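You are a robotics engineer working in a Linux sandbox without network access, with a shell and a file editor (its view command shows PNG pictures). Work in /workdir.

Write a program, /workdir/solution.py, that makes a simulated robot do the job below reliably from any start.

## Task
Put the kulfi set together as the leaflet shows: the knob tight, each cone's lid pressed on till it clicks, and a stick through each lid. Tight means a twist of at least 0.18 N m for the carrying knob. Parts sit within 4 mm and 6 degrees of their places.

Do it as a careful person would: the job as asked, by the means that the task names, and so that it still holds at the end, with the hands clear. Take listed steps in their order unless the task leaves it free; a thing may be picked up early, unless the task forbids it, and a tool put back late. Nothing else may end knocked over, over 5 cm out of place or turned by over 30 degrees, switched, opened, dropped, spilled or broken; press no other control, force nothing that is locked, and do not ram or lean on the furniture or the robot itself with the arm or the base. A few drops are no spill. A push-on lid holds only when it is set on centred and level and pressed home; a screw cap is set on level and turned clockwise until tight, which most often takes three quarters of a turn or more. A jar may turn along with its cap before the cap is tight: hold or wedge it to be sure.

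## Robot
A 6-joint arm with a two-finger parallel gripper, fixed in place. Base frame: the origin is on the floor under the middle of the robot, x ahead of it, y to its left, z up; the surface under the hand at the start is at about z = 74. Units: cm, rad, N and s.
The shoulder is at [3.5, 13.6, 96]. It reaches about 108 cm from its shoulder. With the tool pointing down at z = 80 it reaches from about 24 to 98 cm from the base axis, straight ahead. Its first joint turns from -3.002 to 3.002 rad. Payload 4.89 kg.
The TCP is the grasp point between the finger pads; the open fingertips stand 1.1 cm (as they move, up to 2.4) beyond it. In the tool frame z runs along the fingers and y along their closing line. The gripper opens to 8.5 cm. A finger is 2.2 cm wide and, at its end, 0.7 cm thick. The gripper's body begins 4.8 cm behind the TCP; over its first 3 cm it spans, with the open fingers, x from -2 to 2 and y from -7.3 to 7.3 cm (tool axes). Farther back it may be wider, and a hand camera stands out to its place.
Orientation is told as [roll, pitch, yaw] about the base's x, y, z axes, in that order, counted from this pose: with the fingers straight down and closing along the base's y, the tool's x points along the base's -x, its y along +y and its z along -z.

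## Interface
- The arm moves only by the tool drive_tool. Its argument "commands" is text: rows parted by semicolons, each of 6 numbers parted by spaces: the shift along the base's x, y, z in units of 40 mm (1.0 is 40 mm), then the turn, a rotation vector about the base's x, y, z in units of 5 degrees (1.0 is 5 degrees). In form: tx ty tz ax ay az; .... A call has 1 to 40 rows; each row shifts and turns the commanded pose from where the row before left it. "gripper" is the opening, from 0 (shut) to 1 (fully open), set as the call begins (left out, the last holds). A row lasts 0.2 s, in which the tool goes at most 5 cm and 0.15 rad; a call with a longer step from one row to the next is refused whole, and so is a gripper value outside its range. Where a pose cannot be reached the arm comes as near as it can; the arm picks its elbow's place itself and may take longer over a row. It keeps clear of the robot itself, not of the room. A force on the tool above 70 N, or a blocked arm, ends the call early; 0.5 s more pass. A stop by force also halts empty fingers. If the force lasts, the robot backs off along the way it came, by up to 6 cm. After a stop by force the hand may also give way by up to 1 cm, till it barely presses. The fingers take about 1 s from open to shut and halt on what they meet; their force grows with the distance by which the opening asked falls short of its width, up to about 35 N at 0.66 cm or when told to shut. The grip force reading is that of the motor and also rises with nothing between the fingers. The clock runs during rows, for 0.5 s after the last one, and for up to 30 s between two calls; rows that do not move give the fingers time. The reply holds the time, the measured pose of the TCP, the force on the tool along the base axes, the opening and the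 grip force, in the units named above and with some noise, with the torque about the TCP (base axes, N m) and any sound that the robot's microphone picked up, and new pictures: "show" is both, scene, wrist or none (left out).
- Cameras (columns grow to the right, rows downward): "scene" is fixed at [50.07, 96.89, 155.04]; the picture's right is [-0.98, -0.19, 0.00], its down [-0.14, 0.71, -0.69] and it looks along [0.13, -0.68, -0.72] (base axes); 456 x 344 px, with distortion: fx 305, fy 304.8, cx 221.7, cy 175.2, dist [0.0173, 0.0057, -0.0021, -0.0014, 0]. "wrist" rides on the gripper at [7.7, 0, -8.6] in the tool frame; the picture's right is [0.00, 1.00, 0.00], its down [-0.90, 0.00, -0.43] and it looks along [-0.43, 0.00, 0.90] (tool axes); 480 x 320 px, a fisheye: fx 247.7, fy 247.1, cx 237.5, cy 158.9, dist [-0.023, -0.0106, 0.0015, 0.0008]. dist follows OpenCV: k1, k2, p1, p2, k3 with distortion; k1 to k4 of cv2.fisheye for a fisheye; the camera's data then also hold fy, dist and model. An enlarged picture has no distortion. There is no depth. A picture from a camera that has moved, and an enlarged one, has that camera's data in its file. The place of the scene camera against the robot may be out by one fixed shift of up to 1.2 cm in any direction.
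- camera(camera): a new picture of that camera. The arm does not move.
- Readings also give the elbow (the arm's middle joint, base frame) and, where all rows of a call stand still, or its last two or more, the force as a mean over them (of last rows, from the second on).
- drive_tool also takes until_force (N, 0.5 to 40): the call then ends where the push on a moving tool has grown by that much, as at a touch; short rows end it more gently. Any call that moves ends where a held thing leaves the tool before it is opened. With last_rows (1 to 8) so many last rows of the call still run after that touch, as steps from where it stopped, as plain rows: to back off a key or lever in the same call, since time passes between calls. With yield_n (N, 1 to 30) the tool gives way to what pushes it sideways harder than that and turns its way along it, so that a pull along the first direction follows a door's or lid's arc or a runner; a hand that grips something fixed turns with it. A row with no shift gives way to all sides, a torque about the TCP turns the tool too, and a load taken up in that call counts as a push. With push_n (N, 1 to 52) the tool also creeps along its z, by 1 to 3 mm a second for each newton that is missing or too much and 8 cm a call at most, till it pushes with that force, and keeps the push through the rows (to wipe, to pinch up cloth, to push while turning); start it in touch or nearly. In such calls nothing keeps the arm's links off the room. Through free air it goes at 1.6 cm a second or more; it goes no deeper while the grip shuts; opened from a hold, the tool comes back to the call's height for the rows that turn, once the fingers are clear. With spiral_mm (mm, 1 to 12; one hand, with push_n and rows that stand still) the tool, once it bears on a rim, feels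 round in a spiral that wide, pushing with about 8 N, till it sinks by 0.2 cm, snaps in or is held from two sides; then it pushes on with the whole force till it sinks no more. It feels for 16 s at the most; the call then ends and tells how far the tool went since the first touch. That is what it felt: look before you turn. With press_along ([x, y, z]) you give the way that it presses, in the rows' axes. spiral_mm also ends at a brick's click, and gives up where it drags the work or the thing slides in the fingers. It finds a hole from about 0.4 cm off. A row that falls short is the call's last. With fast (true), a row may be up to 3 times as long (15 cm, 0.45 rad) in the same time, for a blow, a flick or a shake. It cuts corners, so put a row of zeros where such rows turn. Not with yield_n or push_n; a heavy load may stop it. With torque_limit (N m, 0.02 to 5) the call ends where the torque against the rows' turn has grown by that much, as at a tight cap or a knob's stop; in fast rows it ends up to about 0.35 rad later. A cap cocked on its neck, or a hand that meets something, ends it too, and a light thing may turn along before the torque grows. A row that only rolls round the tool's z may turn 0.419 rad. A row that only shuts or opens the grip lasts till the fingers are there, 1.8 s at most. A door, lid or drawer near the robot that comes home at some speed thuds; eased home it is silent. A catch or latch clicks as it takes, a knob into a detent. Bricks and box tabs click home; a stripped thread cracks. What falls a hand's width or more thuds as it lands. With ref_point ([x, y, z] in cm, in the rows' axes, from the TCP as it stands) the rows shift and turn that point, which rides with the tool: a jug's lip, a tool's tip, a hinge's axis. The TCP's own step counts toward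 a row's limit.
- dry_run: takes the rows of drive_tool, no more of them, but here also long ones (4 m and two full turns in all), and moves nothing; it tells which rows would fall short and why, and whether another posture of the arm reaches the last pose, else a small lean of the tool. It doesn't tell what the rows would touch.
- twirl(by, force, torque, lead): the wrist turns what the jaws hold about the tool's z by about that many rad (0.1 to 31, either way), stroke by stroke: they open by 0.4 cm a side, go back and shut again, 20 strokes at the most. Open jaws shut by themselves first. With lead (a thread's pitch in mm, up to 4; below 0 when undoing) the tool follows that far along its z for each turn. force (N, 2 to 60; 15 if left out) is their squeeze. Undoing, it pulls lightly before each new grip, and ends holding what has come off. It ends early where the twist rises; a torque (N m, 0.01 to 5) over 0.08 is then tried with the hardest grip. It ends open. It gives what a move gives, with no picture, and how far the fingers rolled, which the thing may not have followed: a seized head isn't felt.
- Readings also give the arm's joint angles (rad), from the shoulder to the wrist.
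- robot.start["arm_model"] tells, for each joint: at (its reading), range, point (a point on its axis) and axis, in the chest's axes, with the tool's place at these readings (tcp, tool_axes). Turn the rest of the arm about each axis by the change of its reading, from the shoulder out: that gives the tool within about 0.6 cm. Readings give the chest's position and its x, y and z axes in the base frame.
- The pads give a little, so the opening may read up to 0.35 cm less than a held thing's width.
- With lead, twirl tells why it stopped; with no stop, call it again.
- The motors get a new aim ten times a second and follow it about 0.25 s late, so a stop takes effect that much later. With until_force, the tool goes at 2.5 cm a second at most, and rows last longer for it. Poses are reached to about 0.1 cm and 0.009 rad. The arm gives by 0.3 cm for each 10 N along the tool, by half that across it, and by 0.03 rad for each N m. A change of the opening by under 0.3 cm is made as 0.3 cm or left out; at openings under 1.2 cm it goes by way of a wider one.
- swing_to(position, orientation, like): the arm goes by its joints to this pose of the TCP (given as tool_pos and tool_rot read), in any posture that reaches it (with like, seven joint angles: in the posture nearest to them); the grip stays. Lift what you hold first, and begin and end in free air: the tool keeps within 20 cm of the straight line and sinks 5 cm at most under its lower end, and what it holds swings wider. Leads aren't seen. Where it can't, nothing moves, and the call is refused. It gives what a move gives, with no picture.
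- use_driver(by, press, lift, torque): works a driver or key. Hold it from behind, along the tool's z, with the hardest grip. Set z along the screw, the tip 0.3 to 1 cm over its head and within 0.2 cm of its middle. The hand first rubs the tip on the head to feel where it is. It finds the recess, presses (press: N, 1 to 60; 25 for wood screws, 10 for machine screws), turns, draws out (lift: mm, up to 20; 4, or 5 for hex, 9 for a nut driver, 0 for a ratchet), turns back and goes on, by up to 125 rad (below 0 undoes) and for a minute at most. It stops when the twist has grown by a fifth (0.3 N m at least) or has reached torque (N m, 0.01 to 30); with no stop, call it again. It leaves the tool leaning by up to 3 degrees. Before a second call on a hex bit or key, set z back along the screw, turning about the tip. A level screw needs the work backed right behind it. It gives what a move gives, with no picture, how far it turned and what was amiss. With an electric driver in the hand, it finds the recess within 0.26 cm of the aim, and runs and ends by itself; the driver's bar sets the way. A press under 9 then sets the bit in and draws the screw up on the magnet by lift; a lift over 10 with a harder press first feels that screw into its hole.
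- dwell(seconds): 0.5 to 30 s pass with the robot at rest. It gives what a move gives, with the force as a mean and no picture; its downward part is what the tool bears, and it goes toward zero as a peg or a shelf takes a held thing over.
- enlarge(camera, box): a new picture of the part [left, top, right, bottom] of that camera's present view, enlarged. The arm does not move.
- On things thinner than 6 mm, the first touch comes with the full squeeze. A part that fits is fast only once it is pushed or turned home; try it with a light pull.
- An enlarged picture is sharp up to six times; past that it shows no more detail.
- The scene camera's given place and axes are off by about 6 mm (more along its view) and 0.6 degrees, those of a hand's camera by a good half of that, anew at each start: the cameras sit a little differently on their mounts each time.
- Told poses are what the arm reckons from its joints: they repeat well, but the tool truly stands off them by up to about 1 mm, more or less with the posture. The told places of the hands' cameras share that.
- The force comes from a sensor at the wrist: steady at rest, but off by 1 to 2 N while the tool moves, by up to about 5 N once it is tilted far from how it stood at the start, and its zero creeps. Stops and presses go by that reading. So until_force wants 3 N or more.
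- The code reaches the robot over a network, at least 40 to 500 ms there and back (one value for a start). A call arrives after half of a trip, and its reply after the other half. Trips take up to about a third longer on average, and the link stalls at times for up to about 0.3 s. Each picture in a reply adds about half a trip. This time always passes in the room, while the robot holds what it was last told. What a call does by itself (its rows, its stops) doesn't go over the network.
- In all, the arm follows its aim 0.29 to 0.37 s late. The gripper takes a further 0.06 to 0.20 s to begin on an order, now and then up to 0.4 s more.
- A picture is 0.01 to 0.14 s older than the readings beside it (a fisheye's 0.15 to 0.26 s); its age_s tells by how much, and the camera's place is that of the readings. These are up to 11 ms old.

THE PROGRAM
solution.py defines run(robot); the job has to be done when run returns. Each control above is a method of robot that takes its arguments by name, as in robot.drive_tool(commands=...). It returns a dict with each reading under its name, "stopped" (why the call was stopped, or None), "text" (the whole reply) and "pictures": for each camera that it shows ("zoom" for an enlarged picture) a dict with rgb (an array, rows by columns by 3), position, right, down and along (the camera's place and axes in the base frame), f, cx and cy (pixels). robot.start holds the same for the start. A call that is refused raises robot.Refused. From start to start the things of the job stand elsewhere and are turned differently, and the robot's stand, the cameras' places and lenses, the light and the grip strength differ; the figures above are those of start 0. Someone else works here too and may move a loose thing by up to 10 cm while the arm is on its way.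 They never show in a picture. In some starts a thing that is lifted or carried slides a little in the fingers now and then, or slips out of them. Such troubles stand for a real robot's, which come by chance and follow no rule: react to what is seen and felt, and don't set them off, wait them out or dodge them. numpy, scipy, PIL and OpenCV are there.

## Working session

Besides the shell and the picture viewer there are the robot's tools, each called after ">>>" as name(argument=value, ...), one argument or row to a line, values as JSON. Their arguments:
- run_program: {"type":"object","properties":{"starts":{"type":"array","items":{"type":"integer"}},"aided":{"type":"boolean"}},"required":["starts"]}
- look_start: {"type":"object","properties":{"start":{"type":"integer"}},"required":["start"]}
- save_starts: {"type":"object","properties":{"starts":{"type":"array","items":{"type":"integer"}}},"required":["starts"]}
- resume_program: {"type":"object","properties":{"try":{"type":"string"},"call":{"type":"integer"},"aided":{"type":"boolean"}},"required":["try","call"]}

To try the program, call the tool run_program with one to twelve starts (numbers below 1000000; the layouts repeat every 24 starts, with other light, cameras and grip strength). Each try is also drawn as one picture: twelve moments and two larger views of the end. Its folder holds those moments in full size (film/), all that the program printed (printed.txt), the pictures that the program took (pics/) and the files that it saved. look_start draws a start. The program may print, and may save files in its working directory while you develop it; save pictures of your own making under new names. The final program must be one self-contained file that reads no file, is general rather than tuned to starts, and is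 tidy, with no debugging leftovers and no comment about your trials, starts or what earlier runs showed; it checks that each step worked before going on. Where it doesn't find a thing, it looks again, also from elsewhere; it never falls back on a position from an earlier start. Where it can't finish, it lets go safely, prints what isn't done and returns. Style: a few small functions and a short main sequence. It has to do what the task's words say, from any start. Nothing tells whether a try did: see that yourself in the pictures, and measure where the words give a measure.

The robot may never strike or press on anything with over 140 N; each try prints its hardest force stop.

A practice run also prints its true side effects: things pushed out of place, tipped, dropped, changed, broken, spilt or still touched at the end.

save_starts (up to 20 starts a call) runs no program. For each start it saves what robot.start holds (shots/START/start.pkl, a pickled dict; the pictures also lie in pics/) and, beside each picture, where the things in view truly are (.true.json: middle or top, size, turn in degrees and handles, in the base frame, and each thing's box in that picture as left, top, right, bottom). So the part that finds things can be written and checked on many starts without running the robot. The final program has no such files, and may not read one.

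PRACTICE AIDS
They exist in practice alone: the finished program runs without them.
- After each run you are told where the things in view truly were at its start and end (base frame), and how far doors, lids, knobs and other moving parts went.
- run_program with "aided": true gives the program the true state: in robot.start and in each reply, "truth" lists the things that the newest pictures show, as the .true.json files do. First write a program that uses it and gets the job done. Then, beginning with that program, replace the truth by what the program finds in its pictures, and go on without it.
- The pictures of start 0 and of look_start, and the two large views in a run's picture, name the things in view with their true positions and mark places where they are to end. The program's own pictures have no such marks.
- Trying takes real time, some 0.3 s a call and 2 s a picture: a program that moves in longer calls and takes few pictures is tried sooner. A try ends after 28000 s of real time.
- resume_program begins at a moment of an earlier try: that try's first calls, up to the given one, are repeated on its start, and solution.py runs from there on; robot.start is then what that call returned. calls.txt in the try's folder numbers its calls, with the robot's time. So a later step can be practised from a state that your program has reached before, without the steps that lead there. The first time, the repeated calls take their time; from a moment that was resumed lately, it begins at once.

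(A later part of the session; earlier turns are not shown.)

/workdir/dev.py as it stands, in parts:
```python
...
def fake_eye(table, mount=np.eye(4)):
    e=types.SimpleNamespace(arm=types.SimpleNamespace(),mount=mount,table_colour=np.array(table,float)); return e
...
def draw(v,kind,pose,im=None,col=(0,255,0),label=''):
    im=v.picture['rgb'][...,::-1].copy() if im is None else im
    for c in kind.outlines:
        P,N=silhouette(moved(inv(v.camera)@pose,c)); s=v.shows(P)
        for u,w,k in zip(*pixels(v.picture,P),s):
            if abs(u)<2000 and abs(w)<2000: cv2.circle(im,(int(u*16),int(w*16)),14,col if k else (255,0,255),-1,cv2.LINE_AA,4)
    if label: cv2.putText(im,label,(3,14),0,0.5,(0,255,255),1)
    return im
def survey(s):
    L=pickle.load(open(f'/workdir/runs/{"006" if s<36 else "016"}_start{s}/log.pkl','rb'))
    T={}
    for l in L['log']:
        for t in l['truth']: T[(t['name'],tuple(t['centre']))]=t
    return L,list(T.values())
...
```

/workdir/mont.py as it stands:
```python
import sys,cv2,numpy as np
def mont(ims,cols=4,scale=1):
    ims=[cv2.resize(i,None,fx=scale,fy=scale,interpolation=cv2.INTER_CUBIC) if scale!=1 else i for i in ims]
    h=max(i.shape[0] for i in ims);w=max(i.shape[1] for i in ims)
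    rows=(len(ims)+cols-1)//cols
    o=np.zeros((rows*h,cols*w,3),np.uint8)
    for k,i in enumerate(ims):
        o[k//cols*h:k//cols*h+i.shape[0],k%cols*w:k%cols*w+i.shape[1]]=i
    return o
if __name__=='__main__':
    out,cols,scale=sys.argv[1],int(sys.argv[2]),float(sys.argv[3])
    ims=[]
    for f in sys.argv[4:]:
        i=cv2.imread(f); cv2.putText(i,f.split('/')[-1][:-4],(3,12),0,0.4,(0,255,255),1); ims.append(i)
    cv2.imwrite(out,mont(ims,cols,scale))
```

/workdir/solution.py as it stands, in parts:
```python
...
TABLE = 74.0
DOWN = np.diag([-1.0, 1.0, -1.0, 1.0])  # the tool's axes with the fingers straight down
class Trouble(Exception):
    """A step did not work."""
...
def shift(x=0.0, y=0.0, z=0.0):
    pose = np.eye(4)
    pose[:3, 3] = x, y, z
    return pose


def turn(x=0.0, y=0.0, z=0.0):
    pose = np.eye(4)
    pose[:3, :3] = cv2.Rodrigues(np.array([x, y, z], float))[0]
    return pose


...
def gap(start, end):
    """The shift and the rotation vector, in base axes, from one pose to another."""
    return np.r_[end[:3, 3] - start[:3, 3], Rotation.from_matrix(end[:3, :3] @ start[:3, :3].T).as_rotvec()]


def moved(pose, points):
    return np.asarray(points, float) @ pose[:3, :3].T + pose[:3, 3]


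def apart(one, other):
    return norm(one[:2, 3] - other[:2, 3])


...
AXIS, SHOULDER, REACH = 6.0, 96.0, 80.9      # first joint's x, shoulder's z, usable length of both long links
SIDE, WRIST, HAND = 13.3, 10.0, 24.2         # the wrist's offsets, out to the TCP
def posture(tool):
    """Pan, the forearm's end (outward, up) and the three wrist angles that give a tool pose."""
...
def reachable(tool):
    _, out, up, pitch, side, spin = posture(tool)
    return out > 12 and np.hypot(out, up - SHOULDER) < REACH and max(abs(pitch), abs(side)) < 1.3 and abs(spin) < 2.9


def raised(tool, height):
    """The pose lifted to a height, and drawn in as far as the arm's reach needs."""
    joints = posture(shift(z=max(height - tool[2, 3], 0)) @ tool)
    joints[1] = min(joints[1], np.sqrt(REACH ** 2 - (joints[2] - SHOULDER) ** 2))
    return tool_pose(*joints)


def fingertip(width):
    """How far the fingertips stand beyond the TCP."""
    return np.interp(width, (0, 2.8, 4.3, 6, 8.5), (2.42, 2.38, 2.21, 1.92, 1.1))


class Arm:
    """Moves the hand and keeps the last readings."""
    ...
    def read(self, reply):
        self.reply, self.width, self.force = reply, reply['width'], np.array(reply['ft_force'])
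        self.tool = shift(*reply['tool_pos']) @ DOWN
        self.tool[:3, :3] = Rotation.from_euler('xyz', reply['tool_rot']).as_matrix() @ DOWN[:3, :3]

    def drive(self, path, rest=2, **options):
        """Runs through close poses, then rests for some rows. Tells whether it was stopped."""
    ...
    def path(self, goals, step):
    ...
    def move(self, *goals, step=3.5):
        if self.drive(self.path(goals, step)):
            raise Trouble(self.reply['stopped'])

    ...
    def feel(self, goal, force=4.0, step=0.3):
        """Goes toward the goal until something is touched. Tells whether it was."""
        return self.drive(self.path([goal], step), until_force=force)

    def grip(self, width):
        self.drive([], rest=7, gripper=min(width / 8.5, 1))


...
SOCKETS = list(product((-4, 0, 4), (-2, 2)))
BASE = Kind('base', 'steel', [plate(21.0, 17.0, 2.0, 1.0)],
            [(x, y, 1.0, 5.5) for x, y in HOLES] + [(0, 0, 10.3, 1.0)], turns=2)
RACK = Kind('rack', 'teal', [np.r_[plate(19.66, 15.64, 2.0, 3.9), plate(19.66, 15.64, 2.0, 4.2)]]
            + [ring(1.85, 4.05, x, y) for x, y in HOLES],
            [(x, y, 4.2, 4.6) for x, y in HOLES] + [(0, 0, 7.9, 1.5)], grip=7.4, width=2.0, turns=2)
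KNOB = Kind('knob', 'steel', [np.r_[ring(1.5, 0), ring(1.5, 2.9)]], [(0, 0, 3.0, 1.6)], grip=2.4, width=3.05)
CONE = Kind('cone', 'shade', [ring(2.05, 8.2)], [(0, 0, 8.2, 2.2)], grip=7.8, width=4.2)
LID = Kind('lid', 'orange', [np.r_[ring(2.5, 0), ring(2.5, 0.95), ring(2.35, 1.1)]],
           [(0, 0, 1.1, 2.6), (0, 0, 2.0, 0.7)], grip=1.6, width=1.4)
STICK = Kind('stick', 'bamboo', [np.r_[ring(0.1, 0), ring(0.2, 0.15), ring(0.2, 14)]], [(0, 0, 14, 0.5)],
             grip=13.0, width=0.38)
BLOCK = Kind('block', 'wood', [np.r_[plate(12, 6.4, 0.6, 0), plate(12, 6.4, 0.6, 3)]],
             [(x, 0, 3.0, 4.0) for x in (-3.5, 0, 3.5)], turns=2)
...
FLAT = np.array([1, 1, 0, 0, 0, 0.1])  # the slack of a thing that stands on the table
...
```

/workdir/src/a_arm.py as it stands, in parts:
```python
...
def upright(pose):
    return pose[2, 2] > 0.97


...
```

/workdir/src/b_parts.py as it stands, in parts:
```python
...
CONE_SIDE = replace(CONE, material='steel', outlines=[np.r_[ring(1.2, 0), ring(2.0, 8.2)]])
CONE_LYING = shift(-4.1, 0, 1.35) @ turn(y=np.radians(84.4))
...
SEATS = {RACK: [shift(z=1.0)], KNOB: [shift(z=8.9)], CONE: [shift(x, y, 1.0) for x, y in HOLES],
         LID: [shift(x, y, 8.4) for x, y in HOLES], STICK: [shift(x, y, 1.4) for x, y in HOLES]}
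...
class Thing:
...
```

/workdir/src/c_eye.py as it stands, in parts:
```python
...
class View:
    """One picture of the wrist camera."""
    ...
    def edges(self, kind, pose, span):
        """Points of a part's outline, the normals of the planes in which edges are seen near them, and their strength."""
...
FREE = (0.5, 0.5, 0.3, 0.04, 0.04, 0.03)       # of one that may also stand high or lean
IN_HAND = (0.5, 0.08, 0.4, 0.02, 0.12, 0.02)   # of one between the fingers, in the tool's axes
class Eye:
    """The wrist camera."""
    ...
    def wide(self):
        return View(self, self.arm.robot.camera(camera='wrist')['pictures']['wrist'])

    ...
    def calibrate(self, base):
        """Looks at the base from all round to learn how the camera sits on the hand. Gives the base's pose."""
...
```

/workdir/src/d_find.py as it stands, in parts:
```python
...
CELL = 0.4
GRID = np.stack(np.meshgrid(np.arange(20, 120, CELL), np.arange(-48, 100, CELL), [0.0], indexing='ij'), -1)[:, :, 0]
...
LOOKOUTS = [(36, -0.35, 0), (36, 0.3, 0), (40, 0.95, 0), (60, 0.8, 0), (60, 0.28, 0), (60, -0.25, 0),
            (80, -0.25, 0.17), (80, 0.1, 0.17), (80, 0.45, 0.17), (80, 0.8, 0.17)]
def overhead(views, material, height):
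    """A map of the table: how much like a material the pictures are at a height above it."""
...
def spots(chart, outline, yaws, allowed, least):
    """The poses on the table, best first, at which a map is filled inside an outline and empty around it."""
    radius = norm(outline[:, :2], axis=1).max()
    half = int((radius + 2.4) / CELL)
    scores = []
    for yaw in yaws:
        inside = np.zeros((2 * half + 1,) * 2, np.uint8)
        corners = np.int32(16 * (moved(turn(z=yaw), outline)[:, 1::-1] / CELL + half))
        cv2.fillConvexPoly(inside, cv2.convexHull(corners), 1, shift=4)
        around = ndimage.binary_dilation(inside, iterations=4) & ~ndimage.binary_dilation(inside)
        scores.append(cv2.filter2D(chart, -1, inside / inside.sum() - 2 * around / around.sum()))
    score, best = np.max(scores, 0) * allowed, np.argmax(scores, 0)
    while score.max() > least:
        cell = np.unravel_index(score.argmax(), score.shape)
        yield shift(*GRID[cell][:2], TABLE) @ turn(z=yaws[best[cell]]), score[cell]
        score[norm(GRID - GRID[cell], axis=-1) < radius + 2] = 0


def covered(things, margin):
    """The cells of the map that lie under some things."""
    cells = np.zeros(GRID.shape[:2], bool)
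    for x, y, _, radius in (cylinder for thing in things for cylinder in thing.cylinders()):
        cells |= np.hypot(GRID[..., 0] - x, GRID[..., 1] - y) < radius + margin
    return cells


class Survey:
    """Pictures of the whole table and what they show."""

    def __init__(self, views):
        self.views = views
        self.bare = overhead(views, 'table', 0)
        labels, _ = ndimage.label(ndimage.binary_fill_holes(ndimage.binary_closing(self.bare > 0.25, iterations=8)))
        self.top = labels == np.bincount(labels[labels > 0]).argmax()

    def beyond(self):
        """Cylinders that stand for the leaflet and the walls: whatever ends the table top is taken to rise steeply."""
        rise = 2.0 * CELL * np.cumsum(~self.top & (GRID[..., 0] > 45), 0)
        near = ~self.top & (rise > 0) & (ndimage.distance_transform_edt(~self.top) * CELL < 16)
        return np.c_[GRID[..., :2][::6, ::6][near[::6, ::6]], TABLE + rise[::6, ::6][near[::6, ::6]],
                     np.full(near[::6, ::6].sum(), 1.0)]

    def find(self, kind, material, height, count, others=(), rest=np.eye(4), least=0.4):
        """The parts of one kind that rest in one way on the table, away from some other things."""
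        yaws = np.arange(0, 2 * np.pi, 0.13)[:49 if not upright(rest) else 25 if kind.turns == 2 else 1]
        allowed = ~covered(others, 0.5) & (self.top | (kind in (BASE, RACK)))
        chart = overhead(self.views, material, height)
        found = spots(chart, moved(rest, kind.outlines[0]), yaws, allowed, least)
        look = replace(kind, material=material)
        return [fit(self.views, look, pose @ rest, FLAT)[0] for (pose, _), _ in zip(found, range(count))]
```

View /workdir/v/a.png

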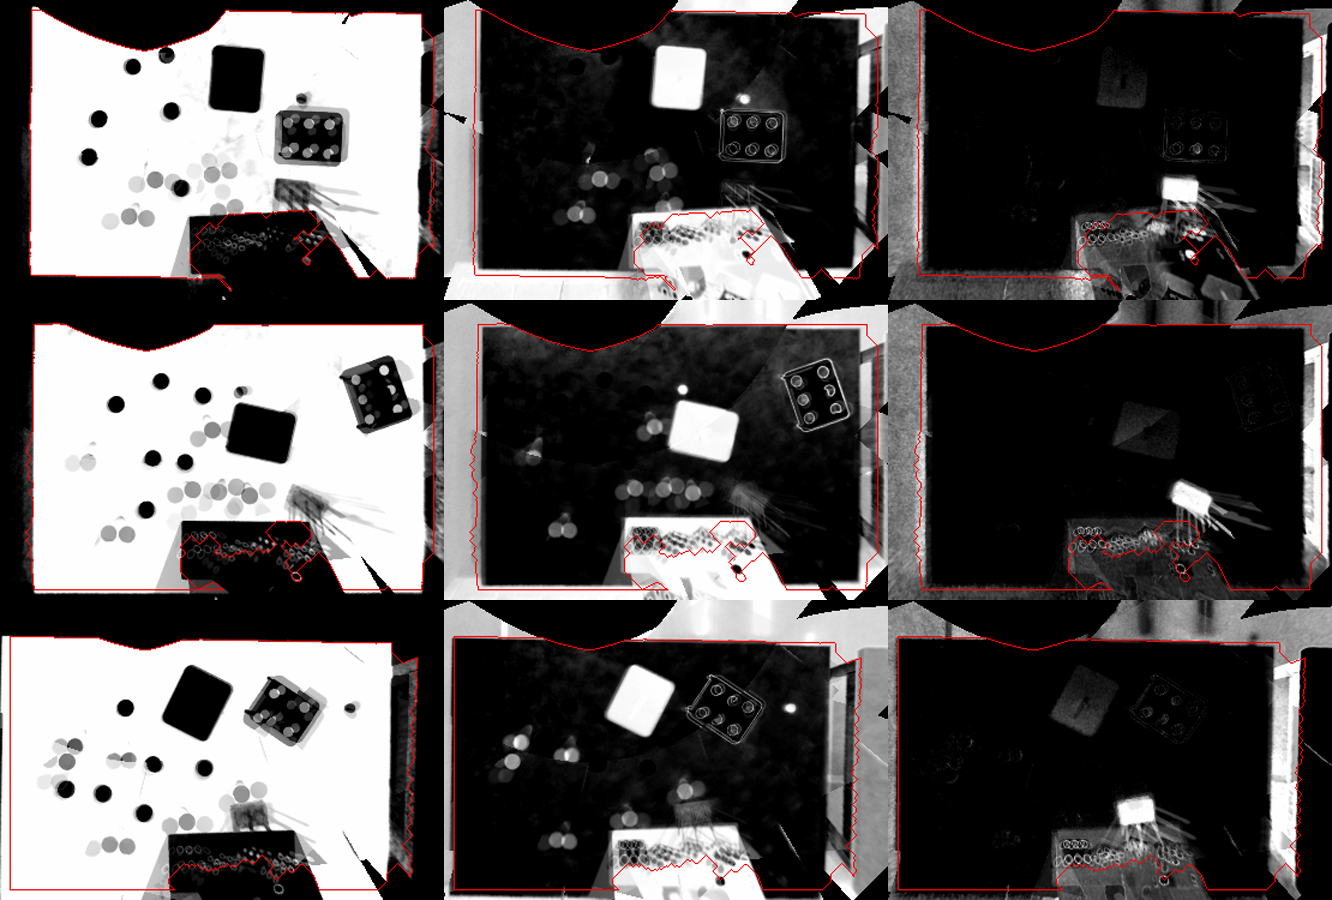

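```bash
cd /workdir && python3 - <<'E'
s=open('src/d_find.py').read()
s=s[:s.index('class Survey')]+'''class Survey:
    """Pictures of the whole table and what they show."""

    def __init__(self, views):
        self.views = views
        self.bare = overhead(views, 'table', 0)
        labels, _ = ndimage.label(ndimage.binary_opening(self.bare > 0.25, iterations=3))
        largest = labels == np.bincount(labels[labels > 0]).argmax()
        self.top = ndimage.binary_fill_holes(ndimage.binary_closing(largest, iterations=8))

    def walls(self, things):
        """Cylinders that stand for the leaflet and the walls: whatever ends the table top is taken to rise steeply."""
        off = ~(self.top | covered(things, 2.0)) & (GRID[..., 0] > 45)
        near = (off & (ndimage.distance_transform_edt(off) * CELL < 16))[::6, ::6]
        tops = TABLE + 2.0 * CELL * np.cumsum(off, 0)
        return np.c_[GRID[::6, ::6][near, :2], tops[::6, ::6][near], np.ones(near.sum())]

    def find(self, kind, material, height, count, others=(), rest=np.eye(4), least=0.38):
        """The parts of one kind that rest in one way on the table, away from some other things."""
        yaws = np.arange(0, 2 * np.pi, 0.13)[:49 if not upright(rest) else 25 if kind.turns == 2 else 1]
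        allowed = ~covered(others, 0.5) & (self.top | (kind in (BASE, RACK)))
        found = spots(overhead(self.views, material, height), moved(rest, kind.outlines[0]), yaws, allowed, least)
        look = replace(kind, material=material)
        return [fit(self.views, look, pose @ rest, FLAT)[0] for _, pose in zip(range(count), found)]

    def free_spot(self, things):
        """The bare place within easy reach that lies farthest from everything."""
        room = ndimage.distance_transform_edt((self.bare > 0.6) & ~covered(things, 1.0))
        room *= abs(np.hypot(GRID[..., 0] - AXIS, GRID[..., 1]) - 58) < 22
        return shift(*GRID[np.unravel_index(room.argmax(), room.shape)][:2], TABLE)
'''
s=s.replace("turn(z=yaws[best[cell]]), score[cell]","turn(z=yaws[best[cell]])")
open('src/d_find.py','w').write(s)
E
cat > src/e_plan.py <<'E'


# ---------------------------------------------------------------- choosing how to hold a part

LEANS = np.radians([0, 8, -8, 16, -16, 24, -24, 32, -32, 40, -40, 48, -48, 56, -56])
HOVER = 7.0


def hand_balls(tool, width):
    """Balls that enclose the fingers, the hand, its camera and the wrist: x, y, z, radius."""
    tip, half = fingertip(width), width / 2
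    balls = [(x, side * (half + 0.35), tip - 0.4, 0.4) for x in (-0.75, 0, 0.75) for side in (-1, 1)]
    balls += [(x, side * (half + 0.7), tip - back, 0.75) for x in (-0.45, 0.45) for side in (-1, 1) for back in (1.3, 2.4, 3.5)]
    balls += [(0, side * (half + 1.2), z, 2.0) for side in (-1, 1) for z in (-3.8, -6.3)]
    balls += [(0, 0, -7, 2.8), (0, 0, -11, 4.2), (0, 0, -15, 4.4), (0, 0, -20, 4.6), (0, 0, -HAND, 6.0),
              (8.4, 0, -10, 2.6), (5.5, 0, -13, 2.0), (-5, 0, -10.5, 2.8)]
    balls = np.array(balls)
    pan, out, up = posture(tool)[:3]
    wrist = moved(shift(AXIS) @ turn(z=pan), [(out, side, up) for side in (-1, 6, SIDE)])
    return np.r_[np.c_[moved(tool, balls[:, :3]), balls[:, 3]], np.c_[wrist, (6.2,) * 3]]


def clearance(tool, width, cylinders):
    """How far the hand stays from some upright cylinders and, but for the fingers, from the table."""
    balls = hand_balls(tool, width)
    beside = norm(balls[:, None, :2] - cylinders[:, :2], axis=2) - cylinders[:, 3]
    above = balls[:, None, 2] - cylinders[:, 2]
    gaps = np.hypot(np.maximum(beside, 0), np.maximum(above, 0)).min(1, initial=99)
    return (np.minimum(gaps, balls[:, 2] - TABLE + 9 * (balls[:, 3] < 1)) - balls[:, 3]).min()


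def best_of(tools, width, cylinders):
    """The merit and the pose of the best hand pose. What clears upright cylinders can also be left straight up."""
    best = -np.inf, None
    for tool in tools:
        if reachable(tool) and reachable(shift(z=HOVER) @ tool):
            room = clearance(tool, width, cylinders)
            merit = min(room, 1.5) - 0.1 * abs(posture(tool)[5])
            if room > 0.25 and merit > best[0]:
                best = merit, tool
    return best


def alike(kind, pose):
    """All poses in which a part is the same as in this one."""
    return [pose @ turn(z=2 * np.pi * k / kind.turns) for k in range(kind.turns)]


def grasps(thing, lean):
    """Hand poses that close level on a part's axis and lean from it by an angle."""
    kind = thing.kind
    floor = TABLE + (kind.floor if upright(thing.pose) else 0.08)
    for pose in alike(replace(kind, turns=max(kind.turns, 4)), thing.pose):
        tool = pose @ shift(z=kind.grip) @ turn(y=-lean) @ DOWN @ shift(z=-kind.pad)
        lowest = moved(tool, [(x, 0, fingertip(kind.width)) for x in (-1.1, 1.1)])[:, 2].min()
        if abs(tool[2, 1]) < 0.1 and tool[2, 2] < -0.3:
            yield shift(z=max(floor - lowest, 0)) @ tool


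def setting_down(kind, held, goal, cylinders):
    """The merit and the best pose of the hand when a held part is at its goal."""
    return best_of([pose @ inv(held) for pose in alike(kind, goal)], kind.opening, cylinders)


def choose_grasp(thing, goal, cylinders, leans):
    """The hand pose for taking a part that also lets it be put at its goal, or None."""
    best = -np.inf, None
    for lean in leans:
        if best[0] > 3 - 3 * abs(lean):
            break
        merit, tool = best_of(grasps(thing, lean), thing.kind.opening, cylinders)
        if tool is not None:
            merit += setting_down(thing.kind, inv(tool) @ thing.pose, goal, cylinders)[0] - 3 * abs(lean)
            best = max(best, (merit, tool), key=lambda option: option[0])
    return best[1]
E
cat > src/f_job.py <<'E'


# ---------------------------------------------------------------- the job

CLEAR = TABLE + 17.0  # a level above everything that stands on the table


class Job:
    """What is where, and the steps that the parts have in common."""

    def __init__(self, robot):
        self.arm = Arm(robot)
        self.eye = Eye(self.arm)
        self.base = self.survey = self.walls = None
        self.loose = []                   # the things on the table
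        self.fitted = []                  # the kind and the seat of each part that is in its place
        self.kind = self.held = None      # the part in the hand and its pose in the tool's axes

    def assembly(self):
        return [Thing(BASE, self.base)] + [Thing(kind, self.base @ seat) for kind, seat in self.fitted]

    def missing(self, kind):
        return len(SEATS[kind]) - sum(other is kind for other, _ in self.fitted) - (self.kind is kind)

    def obstacles(self, but=None):
        things = [thing for thing in self.assembly() + self.loose if thing is not but]
        return np.r_[[cylinder for thing in things for cylinder in thing.cylinders()], self.walls]

    def travel(self, goal):
        """Takes the hand to a pose, keeping it and its load above everything on the way."""
        hang = 3.0 if self.kind is None else max(norm(self.held[:3, 3]) + 2.0 * (self.kind is RACK), 3.0)
        self.arm.travel(goal, CLEAR + hang)

    def look_around(self):
        """Looks over the whole table and finds the base and every loose part."""
        views = []
        if self.kind is None:
            self.arm.move(raised(self.arm.aim, CLEAR + 3))
            self.arm.grip(8.5)
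        for distance, bearing, lean in LOOKOUTS:
            self.travel(shift(AXIS) @ turn(z=bearing) @ shift(distance, 0, TABLE + 34) @ turn(y=-lean) @ DOWN)
            views.append(self.eye.wide())
        if self.eye.table_colour is None:
            self.eye.table_colour = np.median([view.picture['rgb'][40:190, 120:360] for view in views[:6]], (0, 1, 2))
        self.survey = Survey(views)
        self.find_base()
        self.find_parts()
        self.walls = self.survey.walls(self.assembly() + self.loose)

    def find_base(self):
        if self.fitted:
            found = [shift(z=-1) @ pose for pose in self.survey.find(RACK, 'teal', 5.0, 1, rest=shift(z=1), least=0.2)]
        else:
            found = self.survey.find(BASE, 'steel', 1.0, 1)
        if not found:
            raise Trouble('the base is not to be seen')
        if self.base is None:
            self.base = self.eye.calibrate(found[0])
        else:
            self.base = min(alike(BASE, found[0]), key=lambda pose: norm(gap(self.base, pose)[3:]))

    def find_parts(self):
        self.loose = []

        def find(kind, material, height, look=None, **how):
            count = (self.missing(kind) if kind in SEATS else 1) - sum(thing.kind is kind for thing in self.loose)
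            if count > 0:
                poses = self.survey.find(look or kind, material, height, count, self.assembly() + self.loose, **how)
                self.loose += [Thing(kind, pose) for pose in poses]

        find(RACK, 'teal', 4.0)
        find(BLOCK, 'wood', 2.5, least=0.15)
        for block in [thing for thing in self.loose if thing.kind is BLOCK]:
            fits = [fit(self.survey.views, STICK, block.pose @ shift(x, y, 0.5), LEANING, spans=(0.6, 0.4, 0.2)) for x, y in SOCKETS]
            fits = sorted(fits, key=lambda result: -result[1])[:self.missing(STICK)]
            self.loose += [Thing(STICK, stood_up(STICK, pose)) for pose, share in fits if share > 0.25]
        find(LID, 'orange', 1.0, least=0.3)
        find(CONE, 'dark', 8.2)
        find(KNOB, 'dark', 1.8)
        find(CONE, 'steel', 2.3, look=CONE_SIDE, rest=CONE_LYING)

    def measure(self, thing):
        """The pose of a loose part, from close by."""
        if thing.kind is STICK and upright(thing.pose):
            return stood_up(STICK, self.eye.measure(STICK, thing.pose, LEANING, least=0.3))
        look = CONE_SIDE if thing.kind is CONE and not upright(thing.pose) else thing.kind
        return self.eye.measure(look, thing.pose, FLAT, least=0.35)

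    def pick(self, thing, tool):
        """Takes a part with a hand pose, after looking from above and again just before the fingers close."""
        arm, kind = self.arm, thing.kind
        offset = inv(thing.pose) @ tool
        arm.move(raised(arm.aim, CLEAR + 3))
        arm.grip(kind.opening)
        self.travel(shift(z=HOVER) @ tool)
        thing.pose = self.measure(thing)
        tool = thing.pose @ offset
        arm.move(shift(z=HOVER - 1) @ tool)
        if arm.feel(tool, force=6.0, step=0.5):
            raise Trouble(f'the hand met something on its way to the {kind.name}')
        pose = self.measure(thing)
        if apart(pose @ offset, tool) > 0.45:
            raise Trouble(f'the {kind.name} has moved')
        arm.grip(0)
        self.loose.remove(thing)
        self.kind, self.held = kind, inv(arm.tool) @ pose
        self.held[1, 3] = 0
        if not kind.width * 0.5 < arm.width < kind.width + 0.5:
            self.let_go()
            raise Trouble(f'the fingers did not close on the {kind.name}')
        self.load = arm.width
        arm.move(shift(z=4) @ tool, step=1.5)

    def check_hold(self):
        if self.kind and self.arm.width < self.load * 0.5:
            name, self.kind = self.kind.name, None
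            raise Trouble(f'the {name} slipped out of the fingers')

    def let_go(self):
        kind, self.kind = self.kind, None
        self.arm.grip(min(self.arm.width + 1.2, kind.opening))

    def fetch(self, kind, goal):
        """Takes the nearest part of a kind. One that cannot go straight to its goal is first set down in a free place."""
        for thing in sorted((thing for thing in self.loose if thing.kind is kind),
                            key=lambda thing: (not upright(thing.pose), apart(thing.pose, shift(AXIS)))):
            cylinders = self.obstacles(but=thing)
            leans = LEANS if not upright(thing.pose) else LEANS[LEANS > -0.3]
            tool = choose_grasp(thing, goal, cylinders, leans[:1] if kind is KNOB else leans)
            if tool is not None:
                return self.pick(thing, tool)
            spot = self.survey.free_spot(self.assembly() + self.loose)
            tool = choose_grasp(thing, spot, cylinders, leans) if kind is not STICK else None
            if tool is not None:
                self.pick(thing, tool)
                self.put_down(spot)
                return self.fetch(kind, goal)
        raise Trouble(f'no {kind.name} is in sight and in reach')

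    def carry(self, goal, height):
        """Brings the held part to a height above its goal and sees how it lies in the fingers."""
        tool = setting_down(self.kind, self.held, goal, self.obstacles())[1]
        if tool is None:
            raise Trouble(f'there is no room to put the {self.kind.name}')
        self.travel(shift(z=height) @ tool)
        self.check_hold()
        self.held = inv(self.arm.tool) @ self.eye.measure(self.kind, self.arm.tool @ self.held, IN_HAND, self.arm.tool, least=0.3)

    def lower(self, goal, free, depth=0.6):
        """Sets the held part straight down on its goal, by touch from a height on. Gives how far above it it stopped."""
        arm, pose = self.arm, self.arm.tool @ self.held
        if self.kind.turns == 2:
            goal = min(alike(self.kind, goal), key=lambda other: norm(gap(pose, other)[3:]))
        else:
            goal = shift(*goal[:3, 3]) @ turn(z=np.arctan2(pose[1, 0] - pose[0, 1], pose[0, 0] + pose[1, 1]))
        tool = goal @ inv(self.held)
        arm.move(shift(z=max(arm.tool[2, 3] - tool[2, 3], free)) @ tool, shift(z=free) @ tool, step=2.0)
        touched = arm.feel(shift(z=-depth) @ tool)
        self.check_hold()
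        if not touched:
            raise Trouble(f'the {self.kind.name} met nothing')
        return arm.tool[2, 3] - tool[2, 3]

    def put_down(self, spot):
        """Stands the held part on the table."""
        kind = self.kind
        self.carry(spot, 4.0)
        self.lower(spot, 2.0)
        self.loose.append(Thing(kind, stood_up(kind, self.arm.tool @ self.held, TABLE)))
        self.let_go()

    def check_base(self):
        """Finds the base anew by the rack on it."""
        self.base = shift(z=-1) @ self.eye.measure(RACK, shift(z=1) @ self.base, FLAT, least=0.3)

    def confirm(self, kind, seat, slack=FREE, within=0.35):
        """Draws the hand back and checks that a part is in its place."""
        goal = self.base @ seat
        self.arm.move(shift(z=HOVER) @ self.arm.aim)
        pose = self.eye.measure(kind, goal, slack, least=0.3)
        if norm(gap(goal, pose)[:3]) > within or pose[2, 2] < np.cos(0.09):
            raise Trouble(f'the {kind.name} is not in its place')
        self.fitted.append((kind, seat))
        return pose

    def recover(self):
        """Backs off after a trouble and looks at everything anew."""
        self.arm.drive([], rest=3)
        if self.kind and self.arm.width < self.load * 0.5:
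            self.kind = None
        if self.kind is RACK:  # it hides the table from the camera
            self.put_down(self.survey.free_spot(self.assembly() + self.loose))
        self.look_around()


LEANING = (0.5, 0.5, 0, 0.03, 0.03, 0)


def stood_up(kind, pose, foot=None):
    """The upright pose with the same grip point and heading."""
    x, y, z = moved(pose, (0, 0, kind.grip))
    return shift(x, y, z - kind.grip if foot is None else foot) @ turn(z=np.arctan2(pose[1, 0], pose[0, 0]))


def seat_rack(job, seat):
    goal = job.base @ seat
    job.carry(goal, 11.0)
    if abs(job.lower(goal, 10.2)) > 0.4:
        raise Trouble('the rack did not go down the post')
    job.let_go()
    job.confirm(RACK, seat)


def screw_knob(job, seat):
    arm = job.arm
    job.carry(job.base @ seat, 6.0)
    job.check_base()
    if not 0.3 < job.lower(job.base @ seat, 2.5) < 1.1:
        raise Trouble('the knob did not go onto the thread')
    job.kind = None
    for _ in range(5):
        arm.read(arm.robot.twirl(by=31, lead=1.25, torque=0.27))
        arm.aim = arm.tool
        if 'rose to the torque' in arm.reply['text']:
            break
    else:
        raise Trouble('the knob does not get tight')
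    job.confirm(KNOB, seat)


def stand_cone(job, seat):
    job.carry(job.base @ seat, 9.5)
    job.check_base()
    if abs(job.lower(job.base @ seat, 4.5)) > 0.5:
        raise Trouble('the cone did not go into its hole')
    job.let_go()
    job.confirm(CONE, seat, within=0.45)


def press_lid(job, seat):
    arm = job.arm
    job.carry(job.base @ seat, 9.0)
    goal = job.eye.measure(CONE, job.base @ seat @ shift(z=-7.4), FLAT, least=0.3) @ shift(z=7.4)
    if job.lower(goal, 2.0) > 1.3:
        raise Trouble('the lid did not go onto its cone')
    job.kind = None
    arm.grip(2.1)
    presses = [pose @ shift(z=1.1 + fingertip(2.1)) @ DOWN for pose in alike(LID, goal)]
    press = max(presses, key=lambda tool: tool[:3, 0] @ arm.tool[:3, 0])
    arm.move(shift(z=1.5) @ arm.aim, shift(z=1.5) @ press, step=1.0)
    arm.feel(shift(z=-0.3) @ press)
    unloaded = arm.force[2]
    while 'snap' not in str(arm.reply.get('heard')):
        if arm.force[2] - unloaded > 55 or arm.aim[2, 3] < press[2, 3] - 3.5:
            raise Trouble('the lid did not click')
        arm.drive(arm.path([shift(z=-0.25) @ arm.aim], 0.13))
    job.confirm(LID, seat, within=0.45)


def push_stick(job, seat):
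    job.carry(job.base @ seat, 11.5)
    goal = job.eye.measure(LID, job.base @ seat @ shift(z=7.0), FLAT) @ shift(z=-7.0)
    if abs(job.lower(goal, 10.0, depth=1.0)) > 1.0:
        raise Trouble('the stick did not go through its lid')
    job.let_go()
    job.arm.move(shift(z=HOVER) @ job.arm.aim)
    job.fitted.append((STICK, seat))


def install(job, kind, seat, finish):
    """Fetches a part and fits it. After a trouble it looks at everything anew and tries again."""
    for attempt in range(8):
        try:
            if attempt or job.survey is None:
                job.recover()
            if job.kind is None:
                job.fetch(kind, job.base @ seat)
            return finish(job, seat)
        except Trouble as trouble:
            print(f'{kind.name}: {trouble}')
    raise Trouble(f'a {kind.name} could not be fitted')


def run(robot):
    job = Job(robot)
    try:
        for kind, finish in ((RACK, seat_rack), (KNOB, screw_knob), (CONE, stand_cone), (LID, press_lid), (STICK, push_stick)):
            for seat in SEATS[kind]:
                install(job, kind, seat, finish)
        print('The kulfi set is put together.')
    except Trouble as trouble:
        print(f'Not done: {trouble}.')
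    job.arm.move(raised(job.arm.aim, TABLE + 34))
E
cat > dbg.py <<'E'


# ================================================================ dev logging
import pickle, time as _time, traceback, builtins
_LOG = []; _EV = []; _J = {}
np.set_printoptions(precision=2, suppress=True, linewidth=200)
def _ev(*a):
    _EV.append(f"[{_J.get('n', 0)} t{_J['job'].arm.reply['time_s'] if 'job' in _J else 0}] " + ' '.join(str(x) for x in a))
class _Robot:
    def __init__(s, r): s._r = r; s.start = r.start; s.Refused = r.Refused
    def __getattr__(s, k):
        f = getattr(s._r, k)
        def g(**a):
            _J['n'] = _J.get('n', 0) + 1
            r = f(**a)
            if 'truth' in r: _J['truth'] = r['truth']
            if k == 'twirl': _ev('twirl', r['tool_pos'], r['torque'], r.get('fingers rolled'), r['text'].split('stopped')[-1][:90].replace('\n', ' '))
            elif k == 'drive_tool' and (r['stopped'] or r.get('heard')): _ev('stop', r['tool_pos'], r['ft_force'], r['width'], r.get('heard'), (r['stopped'] or '')[:80])
            return r
        return g
_fit = fit
def fit(*a, **k):
    r = _fit(*a, **k); _J.setdefault('fits', []).append(r); _J['view'] = a[0][0]; return r
_measure = Eye.measure
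def _m(self, kind, guess, slack, axes=np.eye(4), **k):
    _J['fits'] = []
    try: return _measure(self, kind, guess, slack, axes, **k)
    finally:
        if _J['fits']:
            pose, share = max(_J['fits'], key=lambda r: r[1]); v = _J['view']; piv = shift(z=kind.grip)
            g = gap(inv(axes) @ guess @ piv, inv(axes) @ pose @ piv)
            tag = 'held' if slack is IN_HAND else 'free' if slack is FREE else 'flat'
            _ev(f'#{len(_LOG)} see {kind.name} {tag} q={share:.2f} at', pose[:3, 3], 'd', g[:3], np.degrees(g[3:]).round(1))
            p = dict(v.picture); p['rgb'] = cv2.imencode('.jpg', p['rgb'], [1, 96, cv2.IMWRITE_JPEG_SAMPLING_FACTOR, cv2.IMWRITE_JPEG_SAMPLING_FACTOR_444])[1]
            _LOG.append(dict(pic=p, tool=v.tool, width=v.width, kind=kind.name, material=kind.material, guess=guess, pose=pose, share=share, slack=slack, axes=axes, mount=self.mount, table=self.table_colour, tag=tag))
Eye.measure = _m
_look = Job.look_around
def _l(self):
    try: _look(self)
    finally:
        if self.survey is not None:
            _J.setdefault('surveys', []).append(dict(views=[dict(pic=v.picture, tool=v.tool, width=v.width) for v in self.survey.views], mount=self.eye.mount, table=self.eye.table_colour, base=self.base, fitted=[(k.name, s) for k, s in self.fitted]))
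            _ev('survey', ' '.join(f"{t.kind.name}{'' if upright(t.pose) else '*'}({t.pose[0, 3]:.0f},{t.pose[1, 3]:.0f})" for t in self.loose))
Job.look_around = _l
_pick = Job.pick
def _p(self, thing, tool):
    _ev('pick', thing.kind.name, thing.pose[:3, 3], 'tilt', round(float(np.degrees(np.arccos(-tool[2, 2].clip(-1, 1))))), 'spin', posture(tool)[5].round(1), 'room', round(clearance(tool, thing.kind.opening, self.obstacles(thing)), 1))
    _pick(self, thing, tool); _ev('width', self.arm.width)
Job.pick = _p
_lower = Job.lower
def _lo(self, *a, **k):
    r = _lower(self, *a, **k); _ev('lowered', round(r, 2)); return r
Job.lower = _lo
_init = Job.__init__
def _i(self, robot): _init(self, robot); _J['job'] = self
Job.__init__ = _i
def print(*a): _ev('PRINT', *a); builtins.print(*a)
_run = run
def run(robot):
    t0 = _time.time()
    try: _run(_Robot(robot))
    except Exception: _ev(traceback.format_exc()); builtins.print(traceback.format_exc())
    finally:
        _ev('real', round(_time.time() - t0)); open('events.txt', 'w').write('\n'.join(_EV) + '\n')
        pickle.dump(dict(log=_LOG, surveys=_J.get('surveys')), open('log.pkl', 'wb'))
E
cat src/*.py dbg.py > solution.py; python3 -c "import solution"
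```

```text
(no output)
```

>>> run_program(
  starts=[49],
)

```text
start 49: the program ran to its end; ended at 716 s after 272 calls; force stops 0; side effects: none; picture: runs/018_start49/film.png
truly, at the start (base frame, cm): carrier base middle [62.7, 28.2, 79.1], turned -88.0 degrees; cone rack middle [56.8, 57.6, 77.9], turned -3.0 degrees; kulfi cone middle [71.5, 10.7, 78.1], turned -5.0 degrees; bamboo stick middle [79.5, 50.5, 81.5], turned -119.0 degrees; kulfi cone middle [78.3, 3.1, 78.1], turned -171.0 degrees; bamboo stick middle [77.5, 47.0, 81.5], turned -119.0 degrees; kulfi cone middle [86.7, -2.9, 78.1], turned 33.0 degrees; bamboo stick middle [75.6, 43.5, 81.5], turned -119.0 degrees; kulfi cone middle [77.4, 30.4, 78.1], turned 27.0 degrees; bamboo stick middle [83.0, 49.0, 81.5], turned -119.0 degrees; kulfi cone middle [83.0, 19.5, 78.1], turned -100.0 degrees; bamboo stick middle [80.8, 45.2, 81.5], turned -119.0 degrees; kulfi cone middle [69.6, -17.8, 78.1], turned -33.0 degrees; bamboo stick middle [79.1, 42.0, 81.5], turned -119.0 degrees; carrying knob middle [49.3, 43.2, 75.5], turned -167.0 degrees; cone lid middle [54.9, -13.2, 75.0], turned 99.0 degrees
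truly, at the end (base frame, cm): carrier base middle [62.7, 28.2, 79.1], turned -88.0 degrees; cone rack middle [62.7, 28.2, 78.9], turned 92.0 degrees; kulfi cone middle [71.5, 10.7, 78.1], turned -5.0 degrees; bamboo stick middle [79.5, 50.5, 81.5], turned -119.0 degrees; kulfi cone middle [78.3, 3.1, 78.1], turned -171.0 degrees; bamboo stick middle [77.5, 47.0, 81.5], turned -119.0 degrees; kulfi cone middle [86.7, -2.9, 78.1], turned 33.0 degrees; bamboo stick middle [75.6, 43.5, 81.5], turned -119.0 degrees; kulfi cone middle [77.4, 30.4, 78.1], turned 27.0 degrees; bamboo stick middle [83.0, 49.0, 81.5], turned -119.0 degrees; kulfi cone middle [83.0, 19.5, 78.1], turned -100.0 degrees; bamboo stick middle [80.8, 45.2, 81.5], turned -119.0 degrees; bamboo stick middle [79.1, 42.0, 81.5], turned -119.0 degrees; carrying knob middle [75.2, 69.5, 75.5], turned 83.0 degrees; cone lid middle [54.9, -13.2, 75.0], turned 99.0 degrees; cone lid middle [43.3, 1.2, 75.0], turned -18.0 degrees
knob: the knob did not go onto the thread
knob: stopped in row 11: the held thing left the tool; the commanded pose is now the measured one
knob: the knob has moved
knob: the knob has moved
knob: the knob has moved
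knob: the knob has moved
knob: the knob has moved
knob: the knob has moved
Not done: a knob could not be fitted.
```

```bash
cd /workdir; cut -c1-190 runs/018_start49/events.txt | head -40; cat > sl.py <<'E'
# python3 sl.py RUN idx... : overlays of logged measurements -> v/a.png
from dev import *
KINDS={k.name:k for k in (BASE,RACK,KNOB,CONE,LID,STICK,BLOCK)}
def load(run): return pickle.load(open(glob.glob(f'/workdir/runs/{run}*/log.pkl')[0],'rb'))
def lview(l,mount=None,table=None):
    e=fake_eye(l.get('table',table),l.get('mount',mount)); e.arm.tool=l['tool']; e.arm.width=l['width']
    p=dict(l['pic'])
    if p['rgb'].ndim<3: p['rgb']=cv2.imdecode(p['rgb'],1)
    return View(e,p)
def lkind(l):
    k=KINDS[l['kind']]
    return CONE_SIDE if k is CONE and l['material']=='steel' else k
if __name__=='__main__':
    L=load(sys.argv[1])['log']; ims=[]
    for i in map(int,sys.argv[2:]):
        l=L[i]; v=lview(l); ims.append(draw(v,lkind(l),l['pose'],label=f"{i} {l['kind']} {l['tag']} {l['share']:.2f}"))
    cv2.imwrite('v/a.png',mont(ims,4,0.75))
E
python3 sl.py 018 0 1 2 3 4 5 6 7 8 9 10 11
```

```text
[35 t85.3] survey rack(57,57) block(79,46) stick(79,42) stick(79,50) stick(83,49) stick(75,44) stick(81,45) stick(78,47) lid(43,1) lid(55,-13) lid(65,-10) lid(56,12) lid(37,16) lid(48,22) co
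[35 t85.3] pick rack [56.81 57.46 74.  ] tilt 0 spin -0.7 room 9.2
[39 t98.0] #0 see rack flat q=0.98 at [56.88 57.57 74.  ] d [0.07 0.11 0.  ] [0.  0.  0.1]
[42 t104.4] #1 see rack flat q=0.90 at [56.86 57.54 74.  ] d [-0.02 -0.03  0.  ] [ 0.  0. -0.]
[44 t110.4] width 1.98
[46 t117.1] #2 see rack held q=0.95 at [62.58 28.22 85.95] d [-0.14  0.05  0.06] [-0.2  0.7 -0.2]
[48 t119.6] stop [62.78, 28.15, 82.47] [0.2, 0.7, -0.8] 1.98 None stopped in row 37: the force on the tool changed by as much as was asked; the co
[48 t128.0] lowered 0.05
[51 t132.9] #3 see rack free q=1.00 at [62.68 28.17 75.08] d [ 0.01 -0.01  0.08] [-0.6  0.2  0. ]
[51 t132.9] pick knob [49.11 43.02 74.  ] tilt 0 spin -0.1 room 2.8
[55 t143.2] #4 see knob flat q=0.85 at [49.35 43.19 74.  ] d [0.24 0.17 0.  ] [ 0.   0.  -3.1]
[58 t149.6] #5 see knob flat q=0.74 at [49.36 43.11 74.  ] d [ 0.01 -0.07  0.  ] [ 0.   0.  -0.6]
[60 t155.4] width 3.01
[62 t159.7] #6 see knob held q=0.70 at [62.86 28.26 88.86] d [-0.05  0.01  0.02] [ 0.4 -3.6  0. ]
[63 t159.7] #7 see rack flat q=0.82 at [62.75 28.19 75.  ] d [ 0.05 -0.06  0.  ] [0. 0. 0.]
[65 t163.4] stop [62.81, 28.24, 87.69] [0.2, 0.6, 1.3] 3.01 None stopped in row 7: the force on the tool changed by as much as was asked; the com
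[65 t165.6] lowered 1.39
[65 t165.6] PRINT knob: the knob did not go onto the thread
[85 t215.0] stop [61.7, 57.41, 108.02] [-0.3, -0.1, -0.1] 0.0 thud stopped in row 11: the held thing left the tool; the commanded pose is now the m
[85 t218.6] survey block(79,46) stick(79,42) stick(79,50) stick(83,49) stick(75,44) stick(81,45) stick(78,47) lid(43,1) lid(55,-13) lid(65,-10) lid(56,12) lid(37,16) lid(48,22) cone(77,30) c
[85 t218.6] PRINT knob: stopped in row 11: the held thing left the tool; the commanded pose is now the measured one
[109 t281.2] survey block(79,46) stick(79,42) stick(79,50) stick(81,45) stick(75,44) stick(78,47) stick(83,49) lid(43,1) lid(55,-13) lid(65,-10) lid(37,16) lid(56,12) lid(48,22) cone(77,30) 
[109 t281.2] pick knob [74.63 68.35 74.  ] tilt 16 spin 0.1 room 4.5
[113 t293.0] #8 see knob flat q=0.74 at [74.89 69.2  74.  ] d [0.26 0.85 0.  ] [0.  0.  3.2]
[116 t299.4] #9 see knob flat q=0.63 at [75.31 69.59 74.  ] d [0.42 0.39 0.  ] [0.  0.  0.1]
[116 t299.4] PRINT knob: the knob has moved
[140 t363.8] survey block(79,46) stick(83,49) stick(79,42) stick(79,50) stick(81,45) stick(75,44) stick(77,47) lid(43,1) lid(55,-13) lid(65,-10) lid(37,16) lid(56,12) lid(48,22) cone(77,30) 
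[140 t363.8] pick knob [74.67 68.42 74.  ] tilt 16 spin -0.1 room 4.9
[144 t375.3] #10 see knob flat q=0.67 at [74.78 69.24 74.  ] d [0.11 0.82 0.  ] [0.  0.  0.5]
[147 t381.8] #11 see knob flat q=0.50 at [75.34 69.52 74.  ] d [0.56 0.27 0.  ] [ 0.   0.  -1.3]
[147 t381.8] PRINT knob: the knob has moved
[171 t446.0] survey block(79,46) stick(79,42) stick(76,43) stick(81,45) stick(79,50) stick(78,47) stick(83,49) lid(43,1) lid(55,-13) lid(65,-10) lid(37,16) lid(56,12) lid(48,22) cone(77,30) 
[171 t446.0] pick knob [74.68 68.36 74.  ] tilt 16 spin -0.1 room 4.9
[175 t457.8] #12 see knob flat q=0.67 at [74.77 69.2  74.  ] d [0.09 0.84 0.  ] [0.  0.  0.9]
[178 t464.2] #13 see knob flat q=0.56 at [75.31 69.52 74.  ] d [0.54 0.31 0.  ] [ 0.  0. -2.]
[178 t464.2] PRINT knob: the knob has moved
[202 t528.8] survey block(79,46) stick(77,47) stick(83,49) stick(79,42) stick(79,50) stick(81,45) stick(75,44) lid(43,1) lid(55,-13) lid(65,-10) lid(37,16) lid(56,12) lid(48,22) cone(77,30) 
[202 t528.8] pick knob [74.71 68.4  74.  ] tilt 16 spin -0.1 room 4.9
[206 t540.3] #14 see knob flat q=0.67 at [74.79 69.22 74.  ] d [0.08 0.82 0.  ] [0.  0.  0.8]
[209 t546.7] #15 see knob flat q=0.48 at [75.34 69.51 74.  ] d [0.55 0.29 0.  ] [ 0.  0. -0.]
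```

View /workdir/v/a.png

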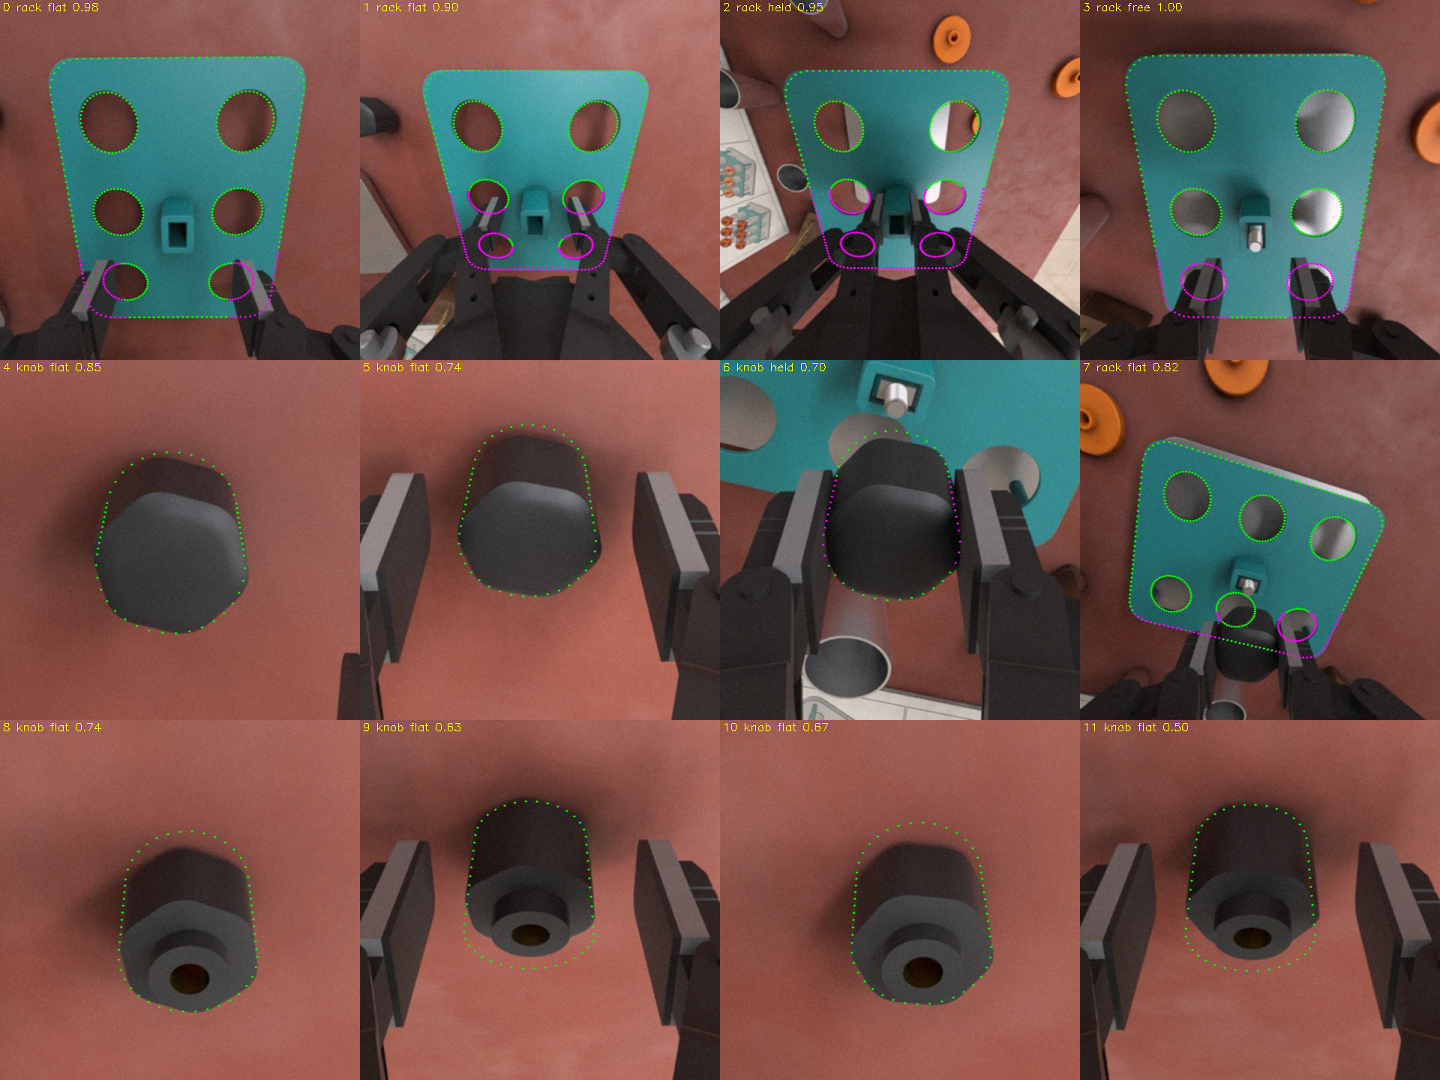

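```bash
cd /workdir && tail -1 runs/018_start49/events.txt; cat > t5.py <<'E'
from sl import *
from scipy.optimize import least_squares
L=load('018')['log']
def shape(p):
    r0,amp,neck,top,fil,rn=p
    a=np.linspace(0,2*np.pi,36,endpoint=False); r=r0+amp*np.cos(6*a)
    rg=lambda k,z:np.c_[(r-k)*np.cos(a),(r-k)*np.sin(a),np.full(36,z)]
    return replace(KNOB,outlines=[np.r_[rg(0,neck),rg(0,top-fil),rg(fil*.3,top-fil*.3),rg(fil,top)]])
sets=[([4,5],shift(49.3,43.2,74)),([8,9,10,11],shift(75.2,69.5,77)@turn(x=np.pi))]
VV=[[lview(L[i]) for i in s] for s,_ in sets]
def pose(k,x): return shift(x[0],x[1])@sets[k][1]@turn(z=x[2])
x=np.array([1.5,.07,.7,3,.25,.9,0,0,0,0,0,0.])
for k in range(2):
    b=max((fit(VV[k],shape(x[:6]),sets[k][1]@turn(z=y),(1,1,0,0,0,.3),spans=(.3,.2,.12))[::-1] for y in (0,.26,.52,.78)),key=lambda r:r[0])
    g=inv(sets[k][1])@b[1]; x[6+3*k:9+3*k]=*(b[1][:2,3]-sets[k][1][:2,3]),np.arctan2(g[1,0],g[0,0]); print(b[0])
def res(x):
    r=[]
    for k in range(2):
        for v in VV[k]:
            P,N,s,_=v.edges(shape(x[:6]),pose(k,x[6+3*k:9+3*k]),.2); m=(P*N).sum(1)[s>.12]
            r.append(np.mean(np.log1p((m/.04)**2)))
    return sum(r)+((x[3]-3)/.03)**2
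from scipy.optimize import minimize
o=minimize(res,x,method='Powell',options=dict(maxfev=900,xtol=1e-2,direc=np.eye(12)*.03)); x=o.x; print(x,o.fun)
cv2.imwrite('v/a.png',mont([draw(v,shape(x[:6]),pose(k,x[6+3*k:9+3*k])) for k in range(2) for v in VV[k][:2]],4,.8))
E
python3 t5.py
```

```text
[272 t715.4] real 553
0.9607843137254902
0.9170731707317074
[ 1.542  0.056  0.724  2.999  0.255  0.9    0.044 -0.017  0.737 -0.009  0.023  0.101] 2.325892546687016
```

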